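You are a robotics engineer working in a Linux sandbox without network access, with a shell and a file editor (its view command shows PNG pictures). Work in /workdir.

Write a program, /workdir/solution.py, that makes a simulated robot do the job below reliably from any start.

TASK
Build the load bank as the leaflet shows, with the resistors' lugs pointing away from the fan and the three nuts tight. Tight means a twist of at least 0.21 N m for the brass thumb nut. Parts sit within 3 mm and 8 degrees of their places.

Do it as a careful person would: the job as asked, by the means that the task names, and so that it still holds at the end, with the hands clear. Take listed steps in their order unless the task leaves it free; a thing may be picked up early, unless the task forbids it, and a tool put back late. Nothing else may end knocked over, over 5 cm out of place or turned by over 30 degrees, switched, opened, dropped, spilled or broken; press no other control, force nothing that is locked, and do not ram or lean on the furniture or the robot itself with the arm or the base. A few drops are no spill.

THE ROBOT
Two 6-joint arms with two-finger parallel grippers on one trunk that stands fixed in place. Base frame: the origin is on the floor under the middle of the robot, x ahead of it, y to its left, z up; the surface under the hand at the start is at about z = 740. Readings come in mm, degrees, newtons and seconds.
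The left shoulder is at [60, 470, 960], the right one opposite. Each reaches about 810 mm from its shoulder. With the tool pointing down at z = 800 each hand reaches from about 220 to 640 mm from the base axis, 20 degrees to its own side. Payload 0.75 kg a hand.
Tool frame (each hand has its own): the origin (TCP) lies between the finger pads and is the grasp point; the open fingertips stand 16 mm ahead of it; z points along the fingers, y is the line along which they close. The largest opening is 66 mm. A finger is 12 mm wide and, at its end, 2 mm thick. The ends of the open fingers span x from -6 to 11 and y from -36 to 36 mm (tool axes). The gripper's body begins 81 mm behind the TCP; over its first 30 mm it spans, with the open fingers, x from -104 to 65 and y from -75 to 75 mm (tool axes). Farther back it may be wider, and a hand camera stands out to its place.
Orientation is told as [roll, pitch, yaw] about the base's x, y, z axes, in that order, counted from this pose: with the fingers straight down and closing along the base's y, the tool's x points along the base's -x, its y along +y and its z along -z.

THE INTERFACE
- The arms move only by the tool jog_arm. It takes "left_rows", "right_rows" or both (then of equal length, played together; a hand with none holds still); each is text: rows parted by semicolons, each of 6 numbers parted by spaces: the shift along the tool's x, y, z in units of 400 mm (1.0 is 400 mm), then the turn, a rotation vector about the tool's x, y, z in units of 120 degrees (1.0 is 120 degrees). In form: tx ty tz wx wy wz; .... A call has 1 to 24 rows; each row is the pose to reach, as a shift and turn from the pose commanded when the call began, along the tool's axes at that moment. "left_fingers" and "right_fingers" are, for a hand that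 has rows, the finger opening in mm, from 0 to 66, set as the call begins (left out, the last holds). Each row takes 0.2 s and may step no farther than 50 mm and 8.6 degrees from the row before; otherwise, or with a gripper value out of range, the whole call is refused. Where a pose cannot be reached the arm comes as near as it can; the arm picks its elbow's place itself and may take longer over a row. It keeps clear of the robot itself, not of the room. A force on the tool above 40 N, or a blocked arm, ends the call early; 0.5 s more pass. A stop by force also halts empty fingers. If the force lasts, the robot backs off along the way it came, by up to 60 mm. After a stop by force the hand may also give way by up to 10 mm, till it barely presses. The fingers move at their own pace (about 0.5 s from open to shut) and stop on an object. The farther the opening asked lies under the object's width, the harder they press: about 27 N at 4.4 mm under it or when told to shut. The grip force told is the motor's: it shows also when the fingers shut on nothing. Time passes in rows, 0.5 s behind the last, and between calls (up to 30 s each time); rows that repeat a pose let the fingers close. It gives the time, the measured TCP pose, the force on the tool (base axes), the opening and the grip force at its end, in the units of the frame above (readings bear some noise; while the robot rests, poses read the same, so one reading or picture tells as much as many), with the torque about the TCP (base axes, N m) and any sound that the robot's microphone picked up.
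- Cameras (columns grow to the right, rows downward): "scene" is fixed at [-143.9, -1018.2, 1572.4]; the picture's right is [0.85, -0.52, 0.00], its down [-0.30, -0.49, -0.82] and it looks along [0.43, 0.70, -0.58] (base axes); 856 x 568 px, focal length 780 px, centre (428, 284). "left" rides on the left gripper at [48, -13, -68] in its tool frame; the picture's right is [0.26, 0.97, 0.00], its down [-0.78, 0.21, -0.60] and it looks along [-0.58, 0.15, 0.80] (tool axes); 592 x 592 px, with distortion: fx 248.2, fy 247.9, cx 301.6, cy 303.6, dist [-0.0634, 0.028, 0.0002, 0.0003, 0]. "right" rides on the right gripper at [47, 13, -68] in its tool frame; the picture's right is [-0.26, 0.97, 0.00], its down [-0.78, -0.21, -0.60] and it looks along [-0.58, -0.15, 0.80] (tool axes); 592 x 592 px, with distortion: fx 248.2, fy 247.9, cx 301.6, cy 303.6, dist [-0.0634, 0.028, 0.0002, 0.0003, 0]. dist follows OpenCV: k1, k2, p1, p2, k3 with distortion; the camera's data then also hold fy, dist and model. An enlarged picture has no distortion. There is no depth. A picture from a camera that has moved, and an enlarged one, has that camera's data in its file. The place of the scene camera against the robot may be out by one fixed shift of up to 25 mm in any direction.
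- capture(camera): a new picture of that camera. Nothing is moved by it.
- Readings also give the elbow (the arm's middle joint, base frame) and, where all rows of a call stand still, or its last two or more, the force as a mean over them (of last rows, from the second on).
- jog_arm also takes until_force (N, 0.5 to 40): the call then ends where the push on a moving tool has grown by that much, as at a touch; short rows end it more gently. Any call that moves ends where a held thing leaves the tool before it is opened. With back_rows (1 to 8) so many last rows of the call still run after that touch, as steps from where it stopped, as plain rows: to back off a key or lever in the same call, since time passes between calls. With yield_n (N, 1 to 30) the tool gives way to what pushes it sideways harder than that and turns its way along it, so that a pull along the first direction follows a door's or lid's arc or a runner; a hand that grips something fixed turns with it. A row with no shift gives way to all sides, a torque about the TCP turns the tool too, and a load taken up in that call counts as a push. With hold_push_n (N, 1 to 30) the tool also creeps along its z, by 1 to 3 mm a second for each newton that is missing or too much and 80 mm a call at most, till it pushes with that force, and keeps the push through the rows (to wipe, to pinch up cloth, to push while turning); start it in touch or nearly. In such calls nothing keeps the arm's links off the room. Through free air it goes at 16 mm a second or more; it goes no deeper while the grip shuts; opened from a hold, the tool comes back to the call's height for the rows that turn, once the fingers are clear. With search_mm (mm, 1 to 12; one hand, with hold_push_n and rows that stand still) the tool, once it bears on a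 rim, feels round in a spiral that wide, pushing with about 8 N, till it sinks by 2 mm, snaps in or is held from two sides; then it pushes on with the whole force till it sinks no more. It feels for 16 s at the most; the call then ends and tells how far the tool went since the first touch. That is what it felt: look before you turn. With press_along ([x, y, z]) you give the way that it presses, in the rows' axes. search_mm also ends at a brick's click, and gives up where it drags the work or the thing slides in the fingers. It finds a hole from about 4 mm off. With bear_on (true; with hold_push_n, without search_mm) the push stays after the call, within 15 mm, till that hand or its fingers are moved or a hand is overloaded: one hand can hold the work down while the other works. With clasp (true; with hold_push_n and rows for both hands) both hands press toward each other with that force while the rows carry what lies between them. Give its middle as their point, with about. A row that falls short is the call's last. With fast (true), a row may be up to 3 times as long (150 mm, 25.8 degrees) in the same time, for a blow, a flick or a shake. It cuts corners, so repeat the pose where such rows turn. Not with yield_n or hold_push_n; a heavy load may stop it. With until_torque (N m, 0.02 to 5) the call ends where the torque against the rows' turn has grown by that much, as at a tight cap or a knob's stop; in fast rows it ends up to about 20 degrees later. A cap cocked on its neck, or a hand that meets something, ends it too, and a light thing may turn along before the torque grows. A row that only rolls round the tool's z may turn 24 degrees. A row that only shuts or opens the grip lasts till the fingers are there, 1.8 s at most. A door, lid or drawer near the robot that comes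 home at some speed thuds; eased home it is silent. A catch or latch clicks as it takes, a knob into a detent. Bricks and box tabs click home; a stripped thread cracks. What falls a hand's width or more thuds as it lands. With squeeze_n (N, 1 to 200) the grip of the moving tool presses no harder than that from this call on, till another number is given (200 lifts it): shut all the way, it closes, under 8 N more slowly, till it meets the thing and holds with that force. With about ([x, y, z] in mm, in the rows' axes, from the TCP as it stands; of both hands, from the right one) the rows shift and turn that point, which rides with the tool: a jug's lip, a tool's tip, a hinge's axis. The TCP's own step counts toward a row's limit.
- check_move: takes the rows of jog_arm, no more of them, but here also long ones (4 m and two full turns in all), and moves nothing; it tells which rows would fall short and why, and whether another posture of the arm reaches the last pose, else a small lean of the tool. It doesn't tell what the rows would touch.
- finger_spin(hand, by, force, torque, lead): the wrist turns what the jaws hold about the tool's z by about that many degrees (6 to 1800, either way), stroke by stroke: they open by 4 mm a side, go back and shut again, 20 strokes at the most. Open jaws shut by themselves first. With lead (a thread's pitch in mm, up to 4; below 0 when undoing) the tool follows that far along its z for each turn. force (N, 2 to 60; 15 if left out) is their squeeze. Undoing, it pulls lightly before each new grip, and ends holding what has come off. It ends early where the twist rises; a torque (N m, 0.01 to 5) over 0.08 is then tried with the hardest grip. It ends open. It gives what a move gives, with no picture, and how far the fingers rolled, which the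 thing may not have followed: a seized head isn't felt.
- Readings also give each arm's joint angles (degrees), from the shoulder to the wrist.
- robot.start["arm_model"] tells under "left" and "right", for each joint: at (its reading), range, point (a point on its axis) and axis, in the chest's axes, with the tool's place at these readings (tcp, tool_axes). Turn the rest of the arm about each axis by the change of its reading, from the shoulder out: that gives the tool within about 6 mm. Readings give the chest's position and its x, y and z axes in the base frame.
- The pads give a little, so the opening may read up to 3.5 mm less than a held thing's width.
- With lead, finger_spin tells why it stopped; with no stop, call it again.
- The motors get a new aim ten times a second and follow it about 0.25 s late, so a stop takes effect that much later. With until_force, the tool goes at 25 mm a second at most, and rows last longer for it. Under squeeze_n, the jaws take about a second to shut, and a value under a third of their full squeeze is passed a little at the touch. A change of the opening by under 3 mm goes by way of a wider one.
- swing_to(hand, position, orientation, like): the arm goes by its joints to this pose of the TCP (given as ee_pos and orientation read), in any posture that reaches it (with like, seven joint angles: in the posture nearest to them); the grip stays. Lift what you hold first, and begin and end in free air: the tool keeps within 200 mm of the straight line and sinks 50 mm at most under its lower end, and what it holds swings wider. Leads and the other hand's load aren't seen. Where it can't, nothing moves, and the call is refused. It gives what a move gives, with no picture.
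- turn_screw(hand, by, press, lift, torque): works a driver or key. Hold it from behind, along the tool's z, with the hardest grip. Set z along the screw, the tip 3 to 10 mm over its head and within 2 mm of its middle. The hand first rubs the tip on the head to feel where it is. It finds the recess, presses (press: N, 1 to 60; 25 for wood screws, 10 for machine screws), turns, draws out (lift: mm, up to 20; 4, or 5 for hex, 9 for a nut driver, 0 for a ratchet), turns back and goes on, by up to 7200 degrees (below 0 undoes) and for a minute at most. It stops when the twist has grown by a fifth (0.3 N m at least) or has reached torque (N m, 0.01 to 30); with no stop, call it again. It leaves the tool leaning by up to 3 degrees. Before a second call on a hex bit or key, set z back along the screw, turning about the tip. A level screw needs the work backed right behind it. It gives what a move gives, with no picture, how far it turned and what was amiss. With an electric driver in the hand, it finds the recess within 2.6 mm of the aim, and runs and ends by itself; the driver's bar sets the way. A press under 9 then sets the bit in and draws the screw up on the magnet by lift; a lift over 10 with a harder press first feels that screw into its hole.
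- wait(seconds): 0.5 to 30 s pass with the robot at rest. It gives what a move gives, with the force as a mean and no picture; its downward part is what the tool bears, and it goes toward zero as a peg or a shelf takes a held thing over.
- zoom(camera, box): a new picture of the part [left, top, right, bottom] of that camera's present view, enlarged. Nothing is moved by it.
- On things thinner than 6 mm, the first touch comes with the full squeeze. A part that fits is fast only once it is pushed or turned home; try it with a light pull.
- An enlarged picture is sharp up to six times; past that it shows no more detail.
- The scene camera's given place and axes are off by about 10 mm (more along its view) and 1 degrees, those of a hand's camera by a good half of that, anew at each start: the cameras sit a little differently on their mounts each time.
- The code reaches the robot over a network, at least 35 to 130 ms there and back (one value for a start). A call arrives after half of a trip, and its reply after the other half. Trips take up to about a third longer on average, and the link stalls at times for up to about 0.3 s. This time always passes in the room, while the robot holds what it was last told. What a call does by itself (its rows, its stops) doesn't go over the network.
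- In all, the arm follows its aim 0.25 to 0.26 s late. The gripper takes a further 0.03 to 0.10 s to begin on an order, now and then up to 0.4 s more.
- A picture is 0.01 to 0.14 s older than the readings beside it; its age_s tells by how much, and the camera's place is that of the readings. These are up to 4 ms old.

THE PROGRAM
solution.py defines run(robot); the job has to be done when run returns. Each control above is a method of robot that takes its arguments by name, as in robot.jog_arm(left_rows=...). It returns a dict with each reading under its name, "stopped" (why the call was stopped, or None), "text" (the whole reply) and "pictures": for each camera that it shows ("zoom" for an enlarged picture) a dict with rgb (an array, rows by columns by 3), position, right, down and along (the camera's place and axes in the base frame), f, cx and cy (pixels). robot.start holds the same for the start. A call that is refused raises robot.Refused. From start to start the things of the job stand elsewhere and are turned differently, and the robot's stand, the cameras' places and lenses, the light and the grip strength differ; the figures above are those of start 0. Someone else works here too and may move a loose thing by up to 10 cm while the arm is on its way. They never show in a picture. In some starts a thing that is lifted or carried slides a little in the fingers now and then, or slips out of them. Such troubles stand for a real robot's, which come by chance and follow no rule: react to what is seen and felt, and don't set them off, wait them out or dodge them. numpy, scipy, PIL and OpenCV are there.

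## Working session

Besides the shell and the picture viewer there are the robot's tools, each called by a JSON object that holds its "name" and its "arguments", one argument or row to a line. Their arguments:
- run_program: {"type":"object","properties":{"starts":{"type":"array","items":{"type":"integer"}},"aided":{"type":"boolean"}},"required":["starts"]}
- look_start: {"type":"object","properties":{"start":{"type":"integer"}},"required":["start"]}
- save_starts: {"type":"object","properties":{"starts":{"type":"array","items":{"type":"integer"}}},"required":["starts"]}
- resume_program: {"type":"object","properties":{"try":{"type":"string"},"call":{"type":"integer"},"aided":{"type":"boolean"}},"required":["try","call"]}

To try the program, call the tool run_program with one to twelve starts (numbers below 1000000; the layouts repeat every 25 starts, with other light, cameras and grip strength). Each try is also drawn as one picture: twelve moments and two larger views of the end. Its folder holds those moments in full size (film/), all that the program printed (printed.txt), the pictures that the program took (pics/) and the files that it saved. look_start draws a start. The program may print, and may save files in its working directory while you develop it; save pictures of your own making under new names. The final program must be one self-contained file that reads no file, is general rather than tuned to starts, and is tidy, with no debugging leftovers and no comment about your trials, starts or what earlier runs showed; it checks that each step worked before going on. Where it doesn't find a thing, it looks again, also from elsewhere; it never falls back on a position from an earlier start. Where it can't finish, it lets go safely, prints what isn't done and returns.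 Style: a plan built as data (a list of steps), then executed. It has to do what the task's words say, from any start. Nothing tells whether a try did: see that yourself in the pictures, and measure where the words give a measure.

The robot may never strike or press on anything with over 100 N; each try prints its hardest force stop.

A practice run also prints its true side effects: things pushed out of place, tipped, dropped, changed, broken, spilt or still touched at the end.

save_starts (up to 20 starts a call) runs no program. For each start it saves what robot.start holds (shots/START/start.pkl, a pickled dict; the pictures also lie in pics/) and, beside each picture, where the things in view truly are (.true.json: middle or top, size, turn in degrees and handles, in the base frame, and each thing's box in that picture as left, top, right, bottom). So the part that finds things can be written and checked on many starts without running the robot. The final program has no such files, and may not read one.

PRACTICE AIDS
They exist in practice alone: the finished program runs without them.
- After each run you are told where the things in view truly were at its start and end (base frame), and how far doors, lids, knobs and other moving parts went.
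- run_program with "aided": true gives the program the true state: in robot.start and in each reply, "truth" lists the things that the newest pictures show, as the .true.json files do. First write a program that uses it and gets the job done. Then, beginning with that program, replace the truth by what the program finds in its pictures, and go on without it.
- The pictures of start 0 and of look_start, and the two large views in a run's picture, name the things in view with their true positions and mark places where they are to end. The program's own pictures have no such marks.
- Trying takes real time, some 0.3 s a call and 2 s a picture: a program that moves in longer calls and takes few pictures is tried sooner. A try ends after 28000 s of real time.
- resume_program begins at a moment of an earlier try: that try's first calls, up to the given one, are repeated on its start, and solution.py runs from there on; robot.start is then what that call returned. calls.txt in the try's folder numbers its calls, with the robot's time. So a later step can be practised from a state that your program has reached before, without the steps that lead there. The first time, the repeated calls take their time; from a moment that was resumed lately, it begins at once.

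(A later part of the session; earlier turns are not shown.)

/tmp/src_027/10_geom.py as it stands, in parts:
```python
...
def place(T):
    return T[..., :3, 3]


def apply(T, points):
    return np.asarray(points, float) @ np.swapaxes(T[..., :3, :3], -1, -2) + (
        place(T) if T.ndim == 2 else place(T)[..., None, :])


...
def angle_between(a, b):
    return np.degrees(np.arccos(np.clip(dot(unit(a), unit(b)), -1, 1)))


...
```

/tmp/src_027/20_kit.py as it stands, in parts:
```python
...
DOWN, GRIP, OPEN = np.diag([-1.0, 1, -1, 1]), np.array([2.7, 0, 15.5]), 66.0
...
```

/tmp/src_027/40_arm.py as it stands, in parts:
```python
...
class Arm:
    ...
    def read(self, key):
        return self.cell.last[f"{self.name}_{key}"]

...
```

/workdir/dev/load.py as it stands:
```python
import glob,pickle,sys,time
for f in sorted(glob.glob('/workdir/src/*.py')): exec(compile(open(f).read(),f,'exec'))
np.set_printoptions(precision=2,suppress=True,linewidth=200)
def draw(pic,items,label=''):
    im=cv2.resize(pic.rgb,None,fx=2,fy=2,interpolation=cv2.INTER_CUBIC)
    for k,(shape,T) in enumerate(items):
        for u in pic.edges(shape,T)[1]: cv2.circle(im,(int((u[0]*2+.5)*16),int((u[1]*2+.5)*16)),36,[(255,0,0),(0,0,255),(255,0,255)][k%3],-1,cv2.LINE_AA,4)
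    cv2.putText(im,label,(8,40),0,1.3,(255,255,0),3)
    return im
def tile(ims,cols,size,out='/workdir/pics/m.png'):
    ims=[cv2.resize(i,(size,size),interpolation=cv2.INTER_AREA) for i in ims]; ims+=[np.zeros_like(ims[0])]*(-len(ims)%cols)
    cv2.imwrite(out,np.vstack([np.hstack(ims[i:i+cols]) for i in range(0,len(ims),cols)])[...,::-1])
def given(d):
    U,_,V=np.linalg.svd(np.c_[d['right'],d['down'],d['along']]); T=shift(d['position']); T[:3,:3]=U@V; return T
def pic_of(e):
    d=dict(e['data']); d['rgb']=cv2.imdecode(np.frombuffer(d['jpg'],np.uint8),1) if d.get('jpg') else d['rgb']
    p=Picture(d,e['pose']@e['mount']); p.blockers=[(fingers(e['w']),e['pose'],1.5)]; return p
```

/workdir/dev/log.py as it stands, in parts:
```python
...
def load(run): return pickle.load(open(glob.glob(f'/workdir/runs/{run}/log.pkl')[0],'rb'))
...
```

{"name": "run_program", "arguments": {
  "starts": [48,38,43,46,51,52,57,60,54,58,56,61]
}}

```text
start 48: the program ran to its end; ended at 2220 s after 1481 calls; force stops 0; side effects: none; picture: runs/028_start48/film.png
truly, at the start (base frame, mm): ceramic bush middle [355.0, 88.0, 752.0], turned -55.0 degrees; ceramic bush middle [445.0, -220.0, 758.0], turned 180.0 degrees; green resistor middle [677.0, -56.0, 793.0], turned -95.0 degrees; ceramic bush middle [462.0, -52.0, 756.0], turned 154.0 degrees; ceramic bush middle [445.0, -280.0, 758.0], turned 180.0 degrees; brown resistor middle [380.0, -310.0, 793.0], turned 140.0 degrees; ceramic bush middle [351.0, 313.0, 748.0], turned -87.0 degrees; ceramic bush middle [445.0, -340.0, 758.0], turned 180.0 degrees; black resistor middle [680.0, 84.0, 793.0], turned 100.0 degrees; red tie bar middle [645.0, 210.0, 763.0], turned -90.0 degrees; cooling fan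 middle [514.0, -426.0, 778.0], turned 83.0 degrees; brass thumb nut middle [388.0, 202.0, 755.0], turned -63.0 degrees; brass thumb nut middle [502.0, -296.0, 755.0], turned -120.0 degrees; brass thumb nut middle [537.0, 117.0, 755.0], turned 129.0 degrees; load bank kit board middle [545.0, -40.0, 750.0], turned -90.0 degrees; load bank base middle [570.0, -40.0, 818.0], turned -90.0 degrees
truly, at the end (base frame, mm): ceramic bush middle [515.0, 15.0, 766.0], turned 83.0 degrees; ceramic bush middle [525.0, -114.0, 859.0], turned -42.0 degrees; green resistor middle [509.0, 15.0, 813.0], turned -86.0 degrees; ceramic bush middle [520.0, -49.0, 766.0], turned 127.0 degrees; ceramic bush middle [516.0, 15.0, 859.0], turned -57.0 degrees; brown resistor middle [513.0, -49.0, 813.0], turned -85.0 degrees; ceramic bush middle [520.0, -49.0, 859.0], turned -39.0 degrees; black resistor middle [519.0, -115.0, 813.0], turned -86.0 degrees; red tie bar middle [521.0, -49.0, 871.0], turned -86.0 degrees; cooling fan middle [585.0, -45.0, 788.0], turned -87.0 degrees; brass thumb nut middle [516.0, 16.0, 881.0], turned 43.0 degrees; brass thumb nut middle [520.0, -49.0, 881.0], turned 68.0 degrees; brass thumb nut middle [524.0, -114.0, 881.0], turned -34.0 degrees
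The load bank is built and its nuts are tight.
steps [83, 141, 223, 277, 324, 406, 455, 618, 717, 762, 805, 840, 888, 1312, 1722, 2124, 2169] legs 19 events [] nuts [0.47, 0.41, 0.42, 0.28, 0.37]

start 38: the program ran to its end; ended at 1477 s after 1022 calls; force stops 0; side effects: none; picture: runs/028_start38/film.png
truly, at the start (base frame, mm): ceramic bush middle [362.0, 269.0, 756.0], turned 54.0 degrees; ceramic bush middle [395.0, -270.0, 758.0], turned 180.0 degrees; green resistor middle [528.0, 261.0, 793.0], turned -64.0 degrees; ceramic bush middle [437.0, 139.0, 756.0], turned 19.0 degrees; ceramic bush middle [395.0, -330.0, 758.0], turned 180.0 degrees; brown resistor middle [457.0, -374.0, 793.0], turned -117.0 degrees; ceramic bush middle [452.0, 286.0, 756.0], turned 35.0 degrees; ceramic bush middle [395.0, -390.0, 758.0], turned 180.0 degrees; black resistor middle [518.0, 84.0, 793.0], turned 76.0 degrees; red tie bar middle [595.0, 160.0, 763.0], turned -90.0 degrees; cooling fan middle [639.0, -379.0, 778.0], turned 110.0 degrees; brass thumb nut middle [341.0, 193.0, 755.0], turned 43.0 degrees; brass thumb nut middle [313.0, 63.0, 752.0], turned 102.0 degrees; brass thumb nut middle [310.0, -417.0, 749.0], turned -51.0 degrees; load bank kit board middle [495.0, -90.0, 750.0], turned -90.0 degrees; load bank base middle [520.0, -90.0, 818.0], turned -90.0 degrees
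truly, at the end (base frame, mm): ceramic bush middle [495.0, -154.0, 766.0], turned -7.0 degrees; green resistor middle [489.0, -25.0, 813.0], turned -92.0 degrees; brown resistor middle [488.0, -90.0, 813.0], turned -90.0 degrees; black resistor middle [488.0, -154.0, 813.0], turned -90.0 degrees; red tie bar middle [495.0, -90.0, 871.0], turned -90.0 degrees; cooling fan middle [562.0, -90.0, 788.0], turned -90.0 degrees; brass thumb nut middle [495.0, -155.0, 881.0], turned 38.0 degrees; brass thumb nut middle [495.0, -90.0, 881.0], turned -53.0 degrees; brass thumb nut middle [495.0, -25.0, 881.0], turned 170.0 degrees
The load bank is built and its nuts are tight.
steps [83, 83, 121, 175, 226, 303, 353, 397, 484, 526, 563, 606, 646, 1034, 1221, 1400, 1445] legs 16 events [] nuts [0.31, 0.27, 0.28, 0.36, 0.28]

start 43: the program ran to its end; ended at 2087 s after 1377 calls; force stops 0; side effects: none; picture: runs/028_start43/film.png
truly, at the start (base frame, mm): ceramic bush middle [362.0, 158.0, 756.0], turned -124.0 degrees; ceramic bush middle [395.0, -170.0, 758.0], turned 180.0 degrees; green resistor middle [423.0, 212.0, 793.0], turned 66.0 degrees; ceramic bush middle [335.0, 279.0, 756.0], turned -138.0 degrees; ceramic bush middle [395.0, -230.0, 758.0], turned 180.0 degrees; brown resistor middle [395.0, -343.0, 793.0], turned 60.0 degrees; ceramic bush middle [635.0, 138.0, 756.0], turned -56.0 degrees; ceramic bush middle [395.0, -290.0, 758.0], turned 180.0 degrees; black resistor middle [478.0, 353.0, 793.0], turned 116.0 degrees; red tie bar middle [595.0, 260.0, 763.0], turned -90.0 degrees; cooling fan middle [656.0, -287.0, 778.0], turned 165.0 degrees; brass thumb nut middle [612.0, -149.0, 755.0], turned 69.0 degrees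; brass thumb nut middle [303.0, -175.0, 747.0], turned 138.0 degrees; brass thumb nut middle [314.0, 86.0, 752.0], turned 103.0 degrees; load bank kit board middle [495.0, 10.0, 750.0], turned -90.0 degrees; load bank base middle [520.0, 10.0, 818.0], turned -90.0 degrees
truly, at the end (base frame, mm): ceramic bush middle [496.0, 75.0, 766.0], turned 116.0 degrees; ceramic bush middle [496.0, -56.0, 859.0], turned -71.0 degrees; green resistor middle [490.0, 75.0, 813.0], turned -90.0 degrees; ceramic bush middle [496.0, -55.0, 766.0], turned 134.0 degrees; ceramic bush middle [495.0, 10.0, 859.0], turned -57.0 degrees; brown resistor middle [489.0, 10.0, 813.0], turned -90.0 degrees; ceramic bush middle [496.0, 10.0, 766.0], turned -30.0 degrees; ceramic bush middle [496.0, 74.0, 859.0], turned -45.0 degrees; black resistor middle [489.0, -55.0, 813.0], turned -90.0 degrees; red tie bar middle [496.0, 9.0, 871.0], turned -90.0 degrees; cooling fan middle [561.0, 9.0, 788.0], turned -90.0 degrees; brass thumb nut middle [495.0, -56.0, 881.0], turned 14.0 degrees; brass thumb nut middle [496.0, 9.0, 881.0], turned -45.0 degrees; brass thumb nut middle [496.0, 74.0, 881.0], turned -114.0 degrees
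upper bush on the right rod: the bush slipped out of the fingers; looking again
nut tight on the middle rod: the nut slipped out of the fingers; looking again
nut tight on the middle rod: stopped in row 1 (right hand): the held thing left the tool; the comma; looking again
The load bank is built and its nuts are tight.
steps [82, 82, 131, 193, 254, 309, 352, 429, 520, 557, 610, 712, 748, 1134, 1588, 1996, 2040] legs 18 events [(632, 'stopped in row|heard: thud'), (1159, 'stopped in row|')] nuts [0.44, 0.4, 0.4, 0.35, 0.23]

start 46: the program ran to its end; ended at 1565 s after 1076 calls; force stops 0; side effects: none; picture: runs/028_start46/film.png
truly, at the start (base frame, mm): ceramic bush middle [439.0, 65.0, 756.0], turned -176.0 degrees; ceramic bush middle [395.0, -270.0, 758.0], turned 180.0 degrees; green resistor middle [636.0, -173.0, 793.0], turned 8.0 degrees; ceramic bush middle [311.0, -31.0, 753.0], turned 127.0 degrees; ceramic bush middle [395.0, -330.0, 758.0], turned 180.0 degrees; brown resistor middle [628.0, -47.0, 793.0], turned 143.0 degrees; ceramic bush middle [323.0, 190.0, 756.0], turned 97.0 degrees; ceramic bush middle [395.0, -390.0, 758.0], turned 180.0 degrees; black resistor middle [648.0, 49.0, 793.0], turned 3.0 degrees; red tie bar middle [595.0, 160.0, 763.0], turned -90.0 degrees; cooling fan middle [565.0, -254.0, 778.0], turned 92.0 degrees; brass thumb nut middle [414.0, -101.0, 755.0], turned 22.0 degrees; brass thumb nut middle [397.0, -198.0, 755.0], turned 155.0 degrees; brass thumb nut middle [310.0, -343.0, 749.0], turned 122.0 degrees; load bank kit board middle [495.0, -90.0, 750.0], turned -90.0 degrees; load bank base middle [520.0, -90.0, 818.0], turned -90.0 degrees
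truly, at the end (base frame, mm): ceramic bush middle [494.0, -90.0, 859.0], turned -30.0 degrees; green resistor middle [487.0, -25.0, 813.0], turned -86.0 degrees; ceramic bush middle [493.0, -25.0, 859.0], turned -30.0 degrees; brown resistor middle [488.0, -90.0, 813.0], turned -90.0 degrees; black resistor middle [487.0, -155.0, 813.0], turned -90.0 degrees; red tie bar middle [494.0, -91.0, 871.0], turned -90.0 degrees; cooling fan middle [559.0, -89.0, 788.0], turned 90.0 degrees; brass thumb nut middle [493.0, -25.0, 881.0], turned -3.0 degrees; brass thumb nut middle [494.0, -155.0, 881.0], turned -68.0 degrees; brass thumb nut middle [494.0, -90.0, 881.0], turned -46.0 degrees
The load bank is built and its nuts are tight.
steps [83, 83, 118, 170, 215, 257, 383, 454, 548, 590, 629, 671, 714, 1101, 1283, 1456, 1498] legs 17 events [] nuts [0.36, 0.31, 0.3, 0.25, 0.42]

start 51: the program ran to its end; ended at 1390 s after 967 calls; force stops 0; side effects: none; picture: runs/028_start51/film.png
truly, at the start (base frame, mm): ceramic bush middle [302.0, -48.0, 748.0], turned -77.0 degrees; ceramic bush middle [395.0, -270.0, 758.0], turned 180.0 degrees; green resistor middle [467.0, 264.0, 793.0], turned -54.0 degrees; ceramic bush middle [402.0, 65.0, 756.0], turned 110.0 degrees; ceramic bush middle [395.0, -330.0, 758.0], turned 180.0 degrees; brown resistor middle [563.0, -403.0, 793.0], turned 140.0 degrees; ceramic bush middle [387.0, 298.0, 756.0], turned 150.0 degrees; ceramic bush middle [395.0, -390.0, 758.0], turned 180.0 degrees; black resistor middle [495.0, 71.0, 793.0], turned -50.0 degrees; red tie bar middle [595.0, 160.0, 763.0], turned -90.0 degrees; cooling fan middle [619.0, -67.0, 778.0], turned -93.0 degrees; brass thumb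 nut middle [377.0, -173.0, 755.0], turned -168.0 degrees; brass thumb nut middle [300.0, -266.0, 747.0], turned -29.0 degrees; brass thumb nut middle [472.0, -261.0, 755.0], turned -101.0 degrees; load bank kit board middle [495.0, -90.0, 750.0], turned -90.0 degrees; load bank base middle [520.0, -90.0, 818.0], turned -90.0 degrees
truly, at the end (base frame, mm): ceramic bush middle [493.0, -89.0, 859.0], turned 1.0 degrees; green resistor middle [486.0, -25.0, 813.0], turned -89.0 degrees; ceramic bush middle [492.0, -24.0, 766.0], turned 50.0 degrees; ceramic bush middle [493.0, -25.0, 859.0], turned -30.0 degrees; brown resistor middle [487.0, -89.0, 813.0], turned -89.0 degrees; black resistor middle [489.0, -154.0, 813.0], turned -89.0 degrees; red tie bar middle [494.0, -90.0, 871.0], turned -89.0 degrees; cooling fan middle [560.0, -88.0, 788.0], turned -89.0 degrees; brass thumb nut middle [493.0, -25.0, 881.0], turned -120.0 degrees; brass thumb nut middle [493.0, -90.0, 881.0], turned 77.0 degrees
The load bank is built and its nuts are tight.
steps [65, 65, 107, 149, 202, 282, 333, 384, 427, 469, 516, 554, 588, 975, 1150, 1320, 1361] legs 15 events [] nuts [0.5, 0.36, 0.38, 0.36, 0.28]

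start 52: the program ran to its end; ended at 1818 s after 1242 calls; force stops 0; side effects: none; picture: runs/028_start52/film.png
truly, at the start (base frame, mm): ceramic bush middle [304.0, -83.0, 748.0], turned -160.0 degrees; ceramic bush middle [395.0, -170.0, 758.0], turned 180.0 degrees; green resistor middle [655.0, 73.0, 793.0], turned -18.0 degrees; ceramic bush middle [327.0, 330.0, 756.0], turned -129.0 degrees; ceramic bush middle [395.0, -230.0, 758.0], turned 180.0 degrees; brown resistor middle [444.0, -269.0, 793.0], turned 8.0 degrees; ceramic bush middle [656.0, 292.0, 756.0], turned 36.0 degrees; ceramic bush middle [395.0, -290.0, 758.0], turned 180.0 degrees; black resistor middle [337.0, 263.0, 793.0], turned 83.0 degrees; red tie bar middle [595.0, 260.0, 763.0], turned -90.0 degrees; cooling fan middle [549.0, -254.0, 778.0], turned -90.0 degrees; brass thumb nut middle [402.0, 26.0, 755.0], turned -174.0 degrees; brass thumb nut middle [502.0, -139.0, 755.0], turned -12.0 degrees; brass thumb nut middle [313.0, 31.0, 752.0], turned 78.0 degrees; load bank kit board middle [495.0, 10.0, 750.0], turned -90.0 degrees; load bank base middle [520.0, 10.0, 818.0], turned -90.0 degrees
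truly, at the end (base frame, mm): ceramic bush middle [496.0, 10.0, 766.0], turned 33.0 degrees; ceramic bush middle [496.0, 10.0, 859.0], turned 61.0 degrees; green resistor middle [490.0, 73.0, 813.0], turned -89.0 degrees; ceramic bush middle [497.0, -55.0, 859.0], turned -59.0 degrees; brown resistor middle [489.0, 10.0, 813.0], turned -89.0 degrees; ceramic bush middle [496.0, 74.0, 766.0], turned 19.0 degrees; ceramic bush middle [496.0, 74.0, 859.0], turned 60.0 degrees; black resistor middle [489.0, -56.0, 813.0], turned -88.0 degrees; red tie bar middle [497.0, 9.0, 871.0], turned -90.0 degrees; cooling fan middle [562.0, 9.0, 788.0], turned -90.0 degrees; brass thumb nut middle [496.0, 74.0, 881.0], turned 109.0 degrees; brass thumb nut middle [496.0, -56.0, 881.0], turned -107.0 degrees; brass thumb nut middle [496.0, 9.0, 881.0], turned 111.0 degrees
The load bank is built and its nuts are tight.
steps [76, 76, 112, 164, 216, 274, 340, 389, 445, 546, 582, 615, 652, 983, 1360, 1731, 1777] legs 15 events [] nuts [0.38, 0.43, 0.34, 0.36, 0.43]

start 57: the program ran to its end; ended at 1528 s after 1083 calls; force stops 0; side effects: none; picture: runs/028_start57/film.png
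truly, at the start (base frame, mm): ceramic bush middle [332.0, -97.0, 756.0], turned 36.0 degrees; ceramic bush middle [395.0, -270.0, 758.0], turned 180.0 degrees; green resistor middle [643.0, -25.0, 793.0], turned -28.0 degrees; ceramic bush middle [309.0, 185.0, 753.0], turned 132.0 degrees; ceramic bush middle [395.0, -330.0, 758.0], turned 180.0 degrees; brown resistor middle [405.0, -15.0, 793.0], turned 142.0 degrees; ceramic bush middle [527.0, 94.0, 756.0], turned 58.0 degrees; ceramic bush middle [395.0, -390.0, 758.0], turned 180.0 degrees; black resistor middle [448.0, 49.0, 793.0], turned -86.0 degrees; red tie bar middle [595.0, 160.0, 763.0], turned -90.0 degrees; cooling fan middle [478.0, -400.0, 778.0], turned 134.0 degrees; brass thumb nut middle [609.0, -246.0, 755.0], turned 93.0 degrees; brass thumb nut middle [399.0, -123.0, 755.0], turned 29.0 degrees; brass thumb nut middle [322.0, -380.0, 755.0], turned -79.0 degrees; load bank kit board middle [495.0, -90.0, 750.0], turned -90.0 degrees; load bank base middle [520.0, -90.0, 818.0], turned -90.0 degrees
truly, at the end (base frame, mm): green resistor middle [487.0, -25.0, 813.0], turned -89.0 degrees; ceramic bush middle [493.0, -25.0, 859.0], turned -29.0 degrees; brown resistor middle [486.0, -90.0, 813.0], turned -90.0 degrees; ceramic bush middle [494.0, -155.0, 766.0], turned 44.0 degrees; black resistor middle [487.0, -154.0, 813.0], turned -88.0 degrees; red tie bar middle [493.0, -91.0, 871.0], turned -90.0 degrees; cooling fan middle [559.0, -90.0, 788.0], turned 90.0 degrees; brass thumb nut middle [493.0, -25.0, 881.0], turned -25.0 degrees; brass thumb nut middle [494.0, -90.0, 881.0], turned -17.0 degrees; brass thumb nut middle [494.0, -155.0, 881.0], turned -27.0 degrees
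nut tight on the middle rod: the nut slipped out of the fingers; looking again
The load bank is built and its nuts are tight.
steps [75, 75, 118, 159, 287, 367, 428, 499, 541, 580, 619, 656, 694, 1076, 1272, 1447, 1488] legs 19 events [(1091, 'stopped in row|')] nuts [0.36, 0.31, 0.29, 0.33, 0.3]

start 60: the program ran to its end; ended at 1484 s after 1006 calls; force stops 0; side effects: none; picture: runs/028_start60/film.png
truly, at the start (base frame, mm): ceramic bush middle [306.0, -41.0, 753.0], turned 61.0 degrees; ceramic bush middle [395.0, -170.0, 758.0], turned 180.0 degrees; green resistor middle [361.0, 48.0, 793.0], turned -38.0 degrees; ceramic bush middle [666.0, 284.0, 756.0], turned -12.0 degrees; ceramic bush middle [395.0, -230.0, 758.0], turned 180.0 degrees; brown resistor middle [330.0, -342.0, 793.0], turned -100.0 degrees; ceramic bush middle [308.0, 358.0, 753.0], turned -153.0 degrees; ceramic bush middle [395.0, -290.0, 758.0], turned 180.0 degrees; black resistor middle [502.0, 374.0, 793.0], turned 56.0 degrees; red tie bar middle [595.0, 260.0, 763.0], turned -90.0 degrees; cooling fan middle [547.0, -318.0, 778.0], turned 66.0 degrees; brass thumb nut middle [651.0, -85.0, 755.0], turned -131.0 degrees; brass thumb nut middle [347.0, -106.0, 755.0], turned -178.0 degrees; brass thumb nut middle [344.0, 112.0, 755.0], turned 12.0 degrees; load bank kit board middle [495.0, 10.0, 750.0], turned -90.0 degrees; load bank base middle [520.0, 10.0, 818.0], turned -90.0 degrees
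truly, at the end (base frame, mm): ceramic bush middle [495.0, 10.0, 766.0], turned -92.0 degrees; ceramic bush middle [496.0, 74.0, 859.0], turned -75.0 degrees; green resistor middle [490.0, 74.0, 813.0], turned -90.0 degrees; ceramic bush middle [496.0, 74.0, 766.0], turned -43.0 degrees; ceramic bush middle [495.0, 10.0, 859.0], turned -61.0 degrees; brown resistor middle [489.0, 10.0, 813.0], turned -90.0 degrees; ceramic bush middle [496.0, -55.0, 766.0], turned -12.0 degrees; ceramic bush middle [495.0, -55.0, 859.0], turned -60.0 degrees; black resistor middle [490.0, -55.0, 813.0], turned -90.0 degrees; red tie bar middle [495.0, 9.0, 871.0], turned -91.0 degrees; cooling fan middle [562.0, 10.0, 788.0], turned 90.0 degrees; brass thumb nut middle [614.0, -47.0, 755.0], turned -164.0 degrees; brass thumb nut middle [495.0, 9.0, 881.0], turned 116.0 degrees; brass thumb nut middle [496.0, 74.0, 881.0], turned -22.0 degrees
nut tight on the right rod: the nut slipped out of the fingers; looking again
Giving up: no nut can be found and brought to its place
Not done: nut tight on the right rod
steps [74, 74, 116, 185, 236, 290, 334, 387, 475, 512, 573, 607, 642, 988, 1422] legs 15 events [(1455, 'stopped in row|heard: thud')] nuts [0.57, 0.49]

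start 54: the program ran to its end; ended at 1272 s after 944 calls; force stops 0; side effects: none; picture: runs/028_start54/film.png
truly, at the start (base frame, mm): ceramic bush middle [541.0, 121.0, 756.0], turned -152.0 degrees; ceramic bush middle [395.0, -370.0, 758.0], turned 180.0 degrees; green resistor middle [526.0, 42.0, 793.0], turned 167.0 degrees; ceramic bush middle [353.0, -75.0, 756.0], turned -168.0 degrees; ceramic bush middle [395.0, -430.0, 758.0], turned 180.0 degrees; brown resistor middle [322.0, -411.0, 793.0], turned -148.0 degrees; ceramic bush middle [439.0, 10.0, 756.0], turned -3.0 degrees; ceramic bush middle [395.0, -490.0, 758.0], turned 180.0 degrees; black resistor middle [350.0, 164.0, 793.0], turned 13.0 degrees; red tie bar middle [595.0, 60.0, 763.0], turned -90.0 degrees; cooling fan middle [641.0, -454.0, 778.0], turned 112.0 degrees; brass thumb nut middle [310.0, -249.0, 751.0], turned 52.0 degrees; brass thumb nut middle [351.0, -172.0, 755.0], turned 152.0 degrees; brass thumb nut middle [525.0, -487.0, 755.0], turned 64.0 degrees; load bank kit board middle [495.0, -190.0, 750.0], turned -90.0 degrees; load bank base middle [520.0, -190.0, 818.0], turned -90.0 degrees
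truly, at the end (base frame, mm): ceramic bush middle [494.0, -255.0, 766.0], turned -59.0 degrees; ceramic bush middle [494.0, -190.0, 859.0], turned -180.0 degrees; green resistor middle [488.0, -125.0, 813.0], turned -91.0 degrees; ceramic bush middle [494.0, -190.0, 766.0], turned -123.0 degrees; ceramic bush middle [494.0, -126.0, 859.0], turned 0.0 degrees; brown resistor middle [488.0, -190.0, 813.0], turned -89.0 degrees; ceramic bush middle [494.0, -125.0, 766.0], turned -79.0 degrees; ceramic bush middle [494.0, -255.0, 859.0], turned 180.0 degrees; black resistor middle [487.0, -254.0, 813.0], turned -90.0 degrees; red tie bar middle [494.0, -190.0, 871.0], turned -90.0 degrees; cooling fan middle [560.0, -191.0, 788.0], turned -90.0 degrees; brass thumb nut middle [493.0, -256.0, 881.0], turned -155.0 degrees; brass thumb nut middle [494.0, -126.0, 881.0], turned 129.0 degrees; brass thumb nut middle [494.0, -191.0, 881.0], turned 69.0 degrees
The load bank is built and its nuts are tight.
steps [95, 95, 152, 198, 240, 319, 416, 457, 518, 557, 594, 626, 702, 877, 1049, 1228, 1243] legs 18 events [] nuts [0.32, 0.35, 0.32, 0.31, 0.27]

start 58: the program ran to its end; ended at 388 s after 260 calls; force stops 0; side effects: bank fan on the floor; picture: runs/028_start58/film.png
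truly, at the start (base frame, mm): ceramic bush middle [516.0, 169.0, 756.0], turned -32.0 degrees; ceramic bush middle [395.0, -370.0, 758.0], turned 180.0 degrees; green resistor middle [400.0, 141.0, 793.0], turned -98.0 degrees; ceramic bush middle [659.0, -140.0, 756.0], turned 27.0 degrees; ceramic bush middle [395.0, -430.0, 758.0], turned 180.0 degrees; brown resistor middle [566.0, -452.0, 793.0], turned -61.0 degrees; ceramic bush middle [458.0, 120.0, 756.0], turned 46.0 degrees; ceramic bush middle [395.0, -490.0, 758.0], turned 180.0 degrees; black resistor middle [333.0, 45.0, 793.0], turned -65.0 degrees; red tie bar middle [595.0, 60.0, 763.0], turned -90.0 degrees; cooling fan middle [378.0, -295.0, 778.0], turned -152.0 degrees; brass thumb nut middle [422.0, -58.0, 755.0], turned 78.0 degrees; brass thumb nut middle [411.0, 15.0, 755.0], turned 78.0 degrees; brass thumb nut middle [668.0, -69.0, 755.0], turned -100.0 degrees; load bank kit board middle [495.0, -190.0, 750.0], turned -90.0 degrees; load bank base middle [520.0, -190.0, 818.0], turned -90.0 degrees
truly, at the end (base frame, mm): ceramic bush middle [516.0, 169.0, 756.0], turned -32.0 degrees; ceramic bush middle [395.0, -370.0, 758.0], turned 180.0 degrees; green resistor middle [400.0, 141.0, 793.0], turned -98.0 degrees; ceramic bush middle [659.0, -140.0, 756.0], turned 27.0 degrees; ceramic bush middle [395.0, -430.0, 758.0], turned 180.0 degrees; brown resistor middle [566.0, -452.0, 793.0], turned -61.0 degrees; ceramic bush middle [458.0, 120.0, 756.0], turned 46.0 degrees; ceramic bush middle [395.0, -490.0, 758.0], turned 180.0 degrees; black resistor middle [333.0, 45.0, 793.0], turned -65.0 degrees; red tie bar middle [595.0, 60.0, 763.0], turned -90.0 degrees; cooling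 fan middle [263.0, -322.0, 30.0], turned 17.0 degrees; brass thumb nut middle [422.0, -58.0, 755.0], turned 78.0 degrees; brass thumb nut middle [411.0, 15.0, 755.0], turned 78.0 degrees; brass thumb nut middle [383.0, -185.0, 755.0], turned 145.0 degrees
fan in its pocket: the fan slipped out of the fingers; looking again
Giving up: no fan can be found and brought to its place
Not done: fan in its pocket; lower bush on the left rod; lower bush on the middle rod; lower bush on the right rod; green resistor on the left rod; brown resistor on the middle rod; black resistor on the right rod; upper bush on the left rod; upper bush on the middle rod; upper bush on the right rod; tie bar over the rods; nut tight on the left rod; nut tight on the middle rod; nut tight on the right rod
steps [67, 67] legs 2 events [(128, 'stopped in row|heard: thud')] nuts []

start 56: the program ran to its end; ended at 1708 s after 1135 calls; force stops 0; side effects: none; picture: runs/028_start56/film.png
truly, at the start (base frame, mm): ceramic bush middle [643.0, 100.0, 756.0], turned -2.0 degrees; ceramic bush middle [395.0, -320.0, 758.0], turned -180.0 degrees; green resistor middle [630.0, -119.0, 793.0], turned 109.0 degrees; ceramic bush middle [301.0, 166.0, 748.0], turned 158.0 degrees; ceramic bush middle [395.0, -380.0, 758.0], turned -180.0 degrees; brown resistor middle [480.0, -506.0, 793.0], turned -172.0 degrees; ceramic bush middle [392.0, -31.0, 756.0], turned -128.0 degrees; ceramic bush middle [395.0, -440.0, 758.0], turned -180.0 degrees; black resistor middle [428.0, 91.0, 793.0], turned 82.0 degrees; red tie bar middle [595.0, 110.0, 763.0], turned -90.0 degrees; cooling fan middle [587.0, -470.0, 778.0], turned 177.0 degrees; brass thumb nut middle [657.0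, -188.0, 755.0], turned 129.0 degrees; brass thumb nut middle [300.0, -287.0, 754.0], turned 85.0 degrees; brass thumb nut middle [390.0, -118.0, 755.0], turned -70.0 degrees; load bank kit board middle [495.0, -140.0, 750.0], turned -90.0 degrees; load bank base middle [520.0, -140.0, 818.0], turned -90.0 degrees
truly, at the end (base frame, mm): ceramic bush middle [495.0, -204.0, 766.0], turned 32.0 degrees; green resistor middle [487.0, -75.0, 813.0], turned -89.0 degrees; ceramic bush middle [495.0, -140.0, 766.0], turned 115.0 degrees; ceramic bush middle [494.0, -74.0, 859.0], turned -30.0 degrees; brown resistor middle [488.0, -139.0, 813.0], turned -89.0 degrees; ceramic bush middle [494.0, -75.0, 766.0], turned -113.0 degrees; ceramic bush middle [494.0, -140.0, 859.0], turned -75.0 degrees; black resistor middle [488.0, -204.0, 813.0], turned -85.0 degrees; red tie bar middle [494.0, -141.0, 871.0], turned -90.0 degrees; cooling fan middle [560.0, -139.0, 788.0], turned -90.0 degrees; brass thumb nut middle [494.0, -140.0, 881.0], turned 69.0 degrees; brass thumb nut middle [495.0, -205.0, 881.0], turned 170.0 degrees; brass thumb nut middle [494.0, -75.0, 881.0], turned -95.0 degrees
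upper bush on the right rod: the bush slipped out of the fingers; looking again
upper bush on the right rod: stopped in row 1 (left hand): the held thing left the tool; the comman; looking again
nut tight on the right rod: the nut slipped out of the fingers; looking again
The load bank is built and its nuts are tight.
steps [76, 76, 111, 161, 245, 332, 410, 454, 536, 584, 624, 815, 856, 1204, 1389, 1636, 1680] legs 23 events [(681, 'stopped in row|'), (1468, 'stopped in row|')] nuts [0.23, 0.27, 0.29, 0.18, 0.29]

start 61: the program ran to its end; ended at 1581 s after 1057 calls; force stops 0; side effects: none; picture: runs/028_start61/film.png
truly, at the start (base frame, mm): ceramic bush middle [320.0, 148.0, 756.0], turned 100.0 degrees; ceramic bush middle [345.0, -270.0, 758.0], turned 180.0 degrees; green resistor middle [349.0, -174.0, 793.0], turned -30.0 degrees; ceramic bush middle [263.0, -94.0, 754.0], turned 69.0 degrees; ceramic bush middle [345.0, -330.0, 758.0], turned 180.0 degrees; brown resistor middle [588.0, -164.0, 793.0], turned -44.0 degrees; ceramic bush middle [429.0, 247.0, 756.0], turned 115.0 degrees; ceramic bush middle [345.0, -390.0, 758.0], turned 180.0 degrees; black resistor middle [267.0, 357.0, 753.0], turned -176.0 degrees; red tie bar middle [545.0, 160.0, 763.0], turned -90.0 degrees; cooling fan middle [347.0, -96.0, 778.0], turned 139.0 degrees; brass thumb nut middle [293.0, 50.0, 755.0], turned -8.0 degrees; brass thumb nut middle [263.0, 108.0, 752.0], turned 69.0 degrees; brass thumb nut middle [275.0, 2.0, 755.0], turned 166.0 degrees; load bank kit board middle [445.0, -90.0, 750.0], turned -90.0 degrees; load bank base middle [470.0, -90.0, 818.0], turned -90.0 degrees
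truly, at the end (base frame, mm): ceramic bush middle [443.0, -90.0, 766.0], turned 56.0 degrees; ceramic bush middle [443.0, -90.0, 859.0], turned -75.0 degrees; green resistor middle [436.0, -24.0, 813.0], turned -89.0 degrees; ceramic bush middle [442.0, -24.0, 766.0], turned -112.0 degrees; brown resistor middle [437.0, -90.0, 813.0], turned -90.0 degrees; ceramic bush middle [444.0, -155.0, 766.0], turned -30.0 degrees; ceramic bush middle [444.0, -155.0, 859.0], turned -104.0 degrees; black resistor middle [438.0, -155.0, 813.0], turned -89.0 degrees; red tie bar middle [442.0, -91.0, 871.0], turned -89.0 degrees; cooling fan middle [508.0, -88.0, 788.0], turned -89.0 degrees; brass thumb nut middle [442.0, -25.0, 881.0], turned -45.0 degrees; brass thumb nut middle [444.0, -155.0, 881.0], turned 116.0 degrees; brass thumb nut middle [443.0, -90.0, 881.0], turned 108.0 degrees
The load bank is built and its nuts are tight.
steps [68, 68, 110, 213, 259, 405, 463, 523, 628, 673, 708, 754, 790, 1147, 1314, 1509, 1553] legs 21 events [] nuts [0.45, 0.37, 0.33, 0.4, 0.34]
```

```bash
cd /workdir && rm -rf runs/028*/pics; cat dev/log.py; python3 dev/log.py 028_start58 leg,travel,hold,event,sight,shut,follow 60 135 | cut -c1-220; python3 dev/log.py 028_start48 base,slid | cut -c1-400
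```

```text
exec(open('/workdir/dev/load.py').read())
def load(run): return pickle.load(open(glob.glob(f'/workdir/runs/{run}/log.pkl')[0],'rb'))
def r1(x): return ' '.join('%.1f'%v for v in np.ravel(x))
def brief(L,kinds=None,t0=0,t1=1e9):
    last=None
    for i,e in enumerate(L):
        k=e['kind']
        if (kinds and k not in kinds) or not t0<=e['t']<=t1 or (not kinds and k in('follow','trim','picture','travel','released','step')): continue
        if e['tag']!=last: print('##',e['tag']); last=e['tag']
        s='%d %.0f %s %s '%(i,e['t'],e['h'][0],k)
        if k in('sight','hold'):
            d=difference(e['fit'],e['guess'])
            if k=='hold': d=both(e['pose']).T@d
            s+='q%.2f '%e['quality']+r1(d)
        elif k=='register': s+='q%.2f n%d '%(e['quality'],e['count'])+r1(difference(e['fit']@e['pose'],e['pose']))
        elif k in('at grasp','lined up','descend'): s+=r1(difference(e['pose'],e['goal']))+' F'+str(np.round(e['F']))
        elif k=='plunge': s+=r1(e['moved'])+' F'+str(np.round(e['F']))
        elif k=='leg': s+='%s c%.1f '%(e['name'],e['cost'])+str(place(e['pick']).round())+str(np.round(e['lean']))+(' seat' if e['seat'] else str(place(e['station'])))
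        elif k=='shut': s+='w%.1f f%.1f'%(e['w'],e['force'])
        elif k=='spot': s+=str(e['spot'][:2])+(' %s %s tilt %.0f'%(e['name'],place(e['fit']).round(),angle_between(e['fit'][:3,2],Z)) if e['name'] else '')
        elif k in('stroke','pull'): s+=' '.join('%d'%(100*x) for x in e['twists'])+' off '+r1(e['off'])+' w%.1f'%e['w']+(' free %.2f'%e['free'] if 'free' in e else '')
        elif k in('follow','trim','picture','released'): s+=r1(place(e['pose']))+' F'+str(np.round(e['F']))+' w%.1f'%e['w']
        else: s+=' '.join('%s=%s'%(a,np.round(b,2) if not isinstance(b,(str,type(None))) else b) for a,b in e.items() if a not in('kind','tag','h','t','call','reading','command','mount','w','F','M','pose','frame','truth'))
        print(s)
if __name__=='__main__' and len(sys.argv)>1 and sys.argv[0].endswith('log.py'):
    brief(load(sys.argv[1]),sys.argv[2].split(',') if len(sys.argv)>2 and sys.argv[2] else None,*map(float,sys.argv[3:]))
## 
65 64 r follow -58.2 -182.3 273.7 F[20.  5.  4.] w66.1
70 64 r travel room=22.0 level=112
71 67 r follow -56.4 -352.8 272.9 F[20. -2.  6.] w66.1
## fan in its pocket
76 67 r leg nut c3.7 [146. 123.   0.][45. 45.][-135.    5.    0.]
77 67 r travel room=30.0 level=112
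78 75 r follow 73.4 69.1 147.5 F[-18. -14.  -0.] w66.1
85 75 r travel room=16.84 level=112
86 78 r follow 140.4 117.0 67.7 F[-10.  -4.   4.] w44.0
90 78 r sight q0.83 2.4 -3.4 1.2 -0.1 0.3 -0.0
91 80 r follow 143.3 115.4 50.0 F[-0.  1.  5.] w44.0
93 83 r follow 141.5 113.9 23.9 F[-24. -11.   8.] w44.0
99 87 r shut w26.4 f28.9
100 89 r follow 141.5 114.3 69.5 F[25. 16. -8.] w26.4
102 89 r hold q0.92 -0.4 0.0 0.3 0.0 -0.4 -0.2
103 89 r travel room=22.0 level=250
104 99 r follow -139.1 14.8 49.8 F[3. 2. 4.] w26.5
108 99 r hold q0.93 -0.0 -0.2 0.1 0.2 0.8 -0.5
109 101 r follow -138.9 14.8 27.4 F[ -9. -13.   6.] w26.5
110 103 r follow -138.5 15.7 23.1 F[-11. -13.  14.] w26.6
113 107 r follow -139.7 14.9 64.5 F[10. 15. -8.] w37.4
114 107 r leg fan c0.5 [-143. -102.    0.][15. 15.] seat
115 107 r travel room=22.0 level=112
116 116 r follow -117.4 -101.7 193.5 F[12.  9.  0.] w66.1
119 116 r travel room=22.0 level=112
120 118 r follow -144.3 -101.8 103.7 F[3. 1. 6.] w41.0
124 118 r sight q0.94 0.7 -3.2 1.4 -0.0 -0.2 -0.2
125 120 r follow -142.5 -105.7 86.2 F[3. 2. 6.] w41.0
126 122 r follow -143.1 -106.1 60.9 F[4. 0. 6.] w41.0
129 124 r shut w24.2 f29.1
130 126 r follow -143.8 -106.5 104.1 F[ -1.  -2. -11.] w24.2
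132 126 r hold q0.85 -0.1 0.0 0.3 -0.1 0.2 -0.3
133 126 r travel room=22.0 level=165
134 129 - event what=stopped in row 9 (right hand): the held thing left the tool; the commanded pose is now the measured one|heard: thud
135 131 r follow -130.7 -97.2 257.8 F[ 0. -1. -8.] w0.0
136 131 r travel room=22.0 level=112
137 133 r follow -110.1 -108.1 242.2 F[-16.  -6.  -5.] w65.7
140 133 r travel room=22.0 level=112
## base within reach
128 135 r slid bench=[[ 1.    0.    0.   27.72]
 [ 0.    1.    0.    9.87]
 [ 0.    0.    1.    0.  ]
 [ 0.    0.    0.    1.  ]] width=5.6
134 142 r base quality=0.87 count=238.77 fit=[[ 1.   -0.07  0.    0.64]
 [ 0.07  1.   -0.    2.38]
 [-0.    0.    1.    0.37]
 [ 0.    0.    0.    1.  ]] bench=[[ 1.    0.    0.   27.72]
 [ 0.    1.    0.    9.87]
 [ 0.    0.    1.    0.  ]
 [ 0.    0.    0.    1.  ]]
```

View /workdir/runs/028_start58/film.png

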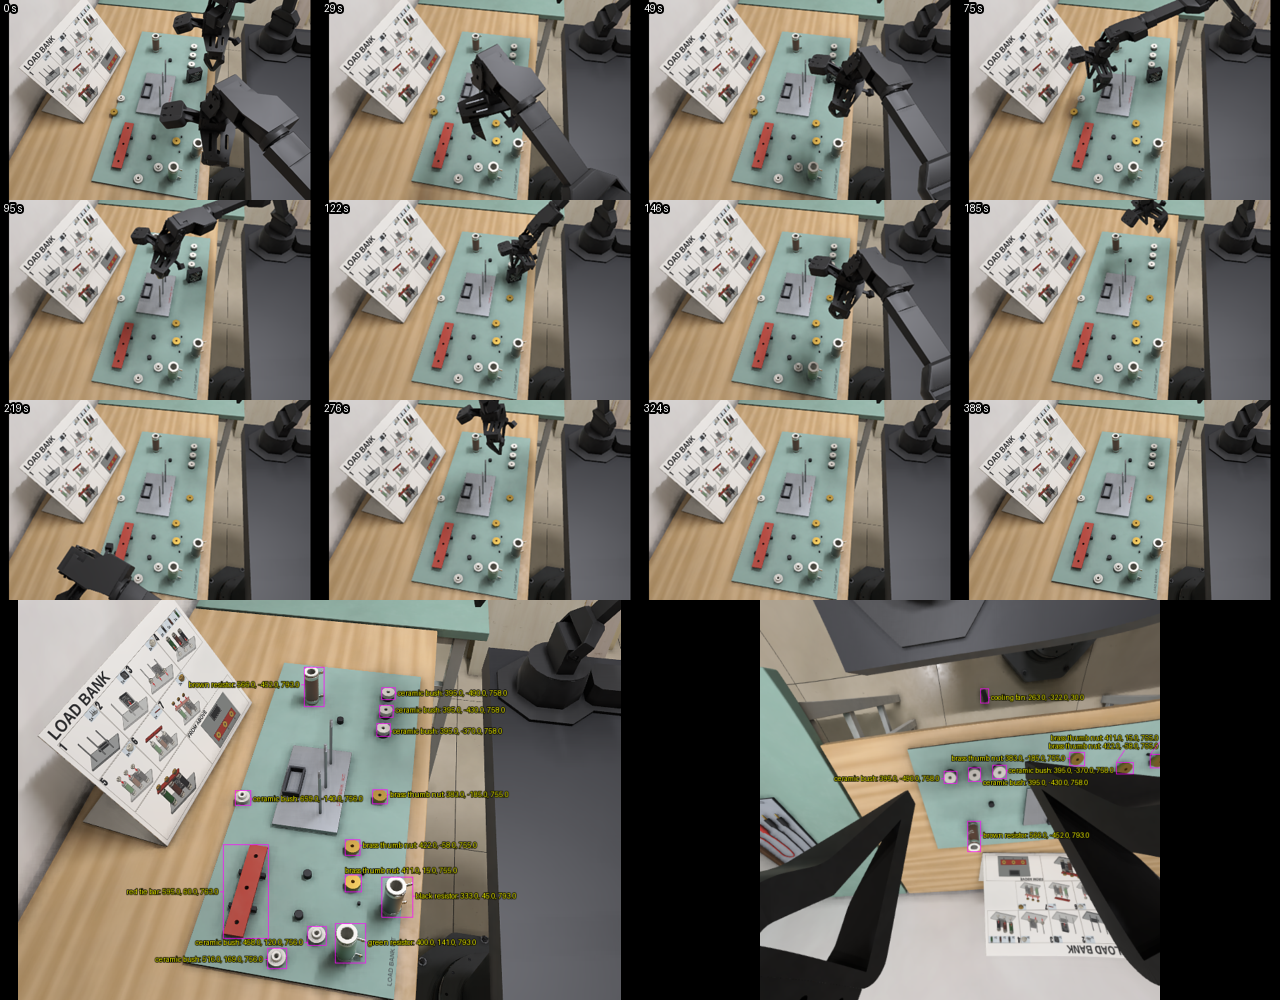

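```bash
cd /workdir && cat > dev/g4.py <<'EOF'
exec(open('/workdir/dev/log.py').read())
for d in sorted(glob.glob('runs/02[2468]_start*')):
    try: L=load(d[5:])
    except Exception: continue
    for i,e in enumerate(L):
        if e['kind']=='event' and 'left the tool' in e['what']:
            b=[x for x in L[:i] if 'pose' in x][-1]; a=[x for x in L[i:] if 'pose' in x][0]
            leg=[x for x in L[:i] if x['kind']=='leg'][-1]; sh=[x for x in L[:i] if x['kind']=='shut'][-1]
            tr=[x for x in L[:i] if x['kind']=='travel'][-1]
            nxt=[x for x in L[i:] if x['kind']=='leg' and x['name']==leg['name']]
            sp=[x for x in L[i:] if x['kind']=='spot' and x['name']==leg['name']]
            print(d[5:],leg['name'],'t%.0f dt%.0f'%(e['t'],e['t']-sh['t']),'prev',b['kind'],'lvl',tr['level'],'pick',place(leg['pick']).round(),'at',apply(a['pose'],GRIP).round(),e['what'][11:20],'found',sp and (place(sp[0]['fit']).round(),int(angle_between(sp[0]['fit'][:3,2],Z)),int(sp[0]['t']-e['t'])))
EOF
python3 dev/g4.py | cut -c1-200; python3 dev/log.py 028_start60 leg,travel,hold,event,sight,shut,follow,spot 1420 1490 | cut -c1-160
```

```text
022_start27 nut t858 dt55 prev nut grip lvl 205 pick [-202.   22.   -1.] at [-36.  -4. 183.] ft hand): found []
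022_start27 nut t872 dt70 prev nut grip lvl 112 pick [-202.   22.   -1.] at [-36.  -1. 177.] ft hand): found []
022_start27 nut t935 dt132 prev nut grip lvl 112 pick [-202.   22.   -1.] at [-37.  -5. 182.] ft hand): found []
022_start27 nut t949 dt147 prev nut grip lvl 112 pick [-202.   22.   -1.] at [-28.   1. 176.] ft hand): found []
022_start30 nut t850 dt15 prev plunge lvl 165 pick [-193.  195.    0.] at [-23.  -2. 179.] row 4 (ri found []
022_start31 resistor t372 dt2 prev shut lvl 112 pick [ -38. -372.    0.] at [ -40. -370.  149.] row 7 (ri found (array([ -39., -373.,    0.]), 0, 4)
022_start31 nut t1028 dt2 prev shut lvl 112 pick [137. -49.   0.] at [139. -49.  88.] row 7 (ri found (array([138., -47.,   0.]), 0, 4)
022_start34 tie bar t856 dt8 prev travel lvl 112 pick [-76. 336.   1.] at [-110.  166.  128.] row 4 (le found (array([-95., 172.,   6.]), 0, 4)
022_start35 fan t99 dt2 prev shut lvl 112 pick [  27. -329.    0.] at [  20. -345.  117.] row 7 (ri found (array([  19., -345.,    0.]), 0, 7)
026_start14 tie bar t611 dt2 prev shut lvl 112 pick [ 75. 250.  12.] at [ 74. 250.  92.] row 7 (le found (array([ 74., 250.,  12.]), 0, 7)
026_start16 resistor t469 dt5 prev travel lvl 165 pick [-135.   35.    0.] at [-141.   20.  259.] row 8 (ri found (array([-136.,   44.,    1.]), 0, 4)
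026_start17 bush t578 dt2 prev shut lvl 112 pick [-125. -301.   17.] at [-125. -301.   91.] row 7 (ri found (array([-126., -299.,   17.]), 180, 6)
026_start22 nut t1612 dt20 prev stirred lvl 205 pick [-108.  257.    0.] at [-28. -64. 186.] row 7 (ri found []
026_start24 fan t102 dt3 prev shut lvl 112 pick [ -52. -291.    0.] at [ -55. -290.  115.] row 3 (ri found (array([-103., -288.,   14.]), 89, 44)
026_start24 tie bar t741 dt3 prev shut lvl 112 pick [ 75. 250.  12.] at [ 76. 235.  98.] row 7 (ri found (array([ 74., 246.,  12.]), 0, 7)
028_start43 bush t633 dt5 prev travel lvl 165 pick [-124. -181.   17.] at [-120. -167.  200.] row 9 (ri found (array([-104.,  -91.,   15.]), 89, 4)
028_start43 nut t1160 dt3 prev shut lvl 112 pick [  91. -160.    0.] at [  94. -159.   92.] row 1 (ri found (array([  92., -159.,    0.]), 0, 454)
028_start56 bush t682 dt3 prev shut lvl 112 pick [123. 241.   0.] at [123. 239.  88.] row 1 (le found (array([125., 239.,   0.]), 0, 9)
028_start56 nut t1468 dt28 prev plunge lvl 165 pick [-151.  -33.   14.] at [-38. -52. 173.] row 8 (ri found []
028_start57 nut t1092 dt3 prev shut lvl 112 pick [-122.  -33.    0.] at [-120.  -34.   86.] row 7 (ri found (array([-120.,  -35.,    0.]), 0, 5)
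028_start58 fan t129 dt5 prev travel lvl 165 pick [-143. -102.    0.] at [-130.  -97.  242.] row 9 (ri found []
028_start60 nut t1456 dt5 prev travel lvl 165 pick [129. -94.   0.] at [ 58. -72. 223.] row 12 (r found (array([ 93., -56.,  15.]), 180, 19)
## nut tight on the middle rod
1421 1423 l follow -33.0 1.6 174.4 F[-1.  3. -7.] w43.5
## nut tight on the right rod
1424 1423 r leg nut c2.0 [129. -94.   0.][45. 45.] seat
1425 1423 l travel room=22.0 level=112
1426 1427 l follow -251.8 427.9 324.7 F[ 9. -2.  4.] w43.5
1427 1427 r travel room=22.0 level=112
1428 1432 r follow 80.0 -118.9 155.1 F[-21. -14.  -1.] w65.8
1432 1432 r spot [ 41.  -77.5]
1434 1432 r spot [  6.  -82.5]
1436 1432 r spot [ 51.  -47.5]
1438 1432 r spot [-19.  -92.5]
1440 1432 r spot [ 56. -95.]
1441 1432 r travel room=19.85 level=112
1442 1445 r follow 121.5 -105.6 65.0 F[4. 2. 4.] w43.9
1446 1445 r sight q0.75 2.2 -1.7 1.1 -0.2 -0.9 -0.0
1447 1447 r follow 122.9 -104.4 41.7 F[-17.  -9.   6.] w43.9
1448 1448 r follow 122.5 -104.2 20.8 F[-15.  -8.   7.] w43.9
1451 1451 r shut w27.0 f32.2
1452 1452 r follow 120.9 -105.1 61.6 F[ 9.  4. -9.] w27.0
1454 1452 r hold q0.73 -0.3 -0.1 0.7 0.1 0.4 0.4
1455 1452 r travel room=20.46 level=165
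1456 1456 - event what=stopped in row 12 (right hand): the held thing left the tool; the commanded pose is now the measured one|heard: thud
1457 1458 r follow 49.8 -82.5 231.8 F[ 0. -0. -7.] w0.0
1458 1458 r travel room=22.0 level=112
1459 1464 r follow -60.9 -91.6 265.2 F[-15. -16.  -7.] w65.9
1463 1464 r sight q0.11 -6.2 -1.8 -0.9 0.4 0.1 -0.0
1465 1464 r travel room=22.0 level=112
1466 1466 r follow -43.1 -105.2 268.7 F[21. 19.  7.] w65.9
1470 1466 r sight q0.20 9.6 1.4 -3.0 0.6 -0.6 -0.0
1472 1466 r travel room=30.0 level=112
1473 1470 r follow -40.7 -114.2 266.4 F[21. 14.  5.] w65.9
1477 1470 r sight q0.25 1.0 -2.7 0.6 -0.1 -2.6 -0.3
1479 1470 r travel room=30.0 level=112
1480 1475 r follow -30.0 -113.1 215.2 F[4. 2. 5.] w65.9
1484 1475 r spot [101.  -52.5] nut [ 93. -56.  15.] tilt 180
1486 1475 r spot [-46.5 -87.5]
1488 1475 r spot [-11.5 -92.5]
1490 1475 r spot [-39.  -27.5]
1491 1475 r travel room=22.0 level=112
1492 1484 r follow -250.7 -448.1 326.5 F[9. 3. 4.] w65.9
```

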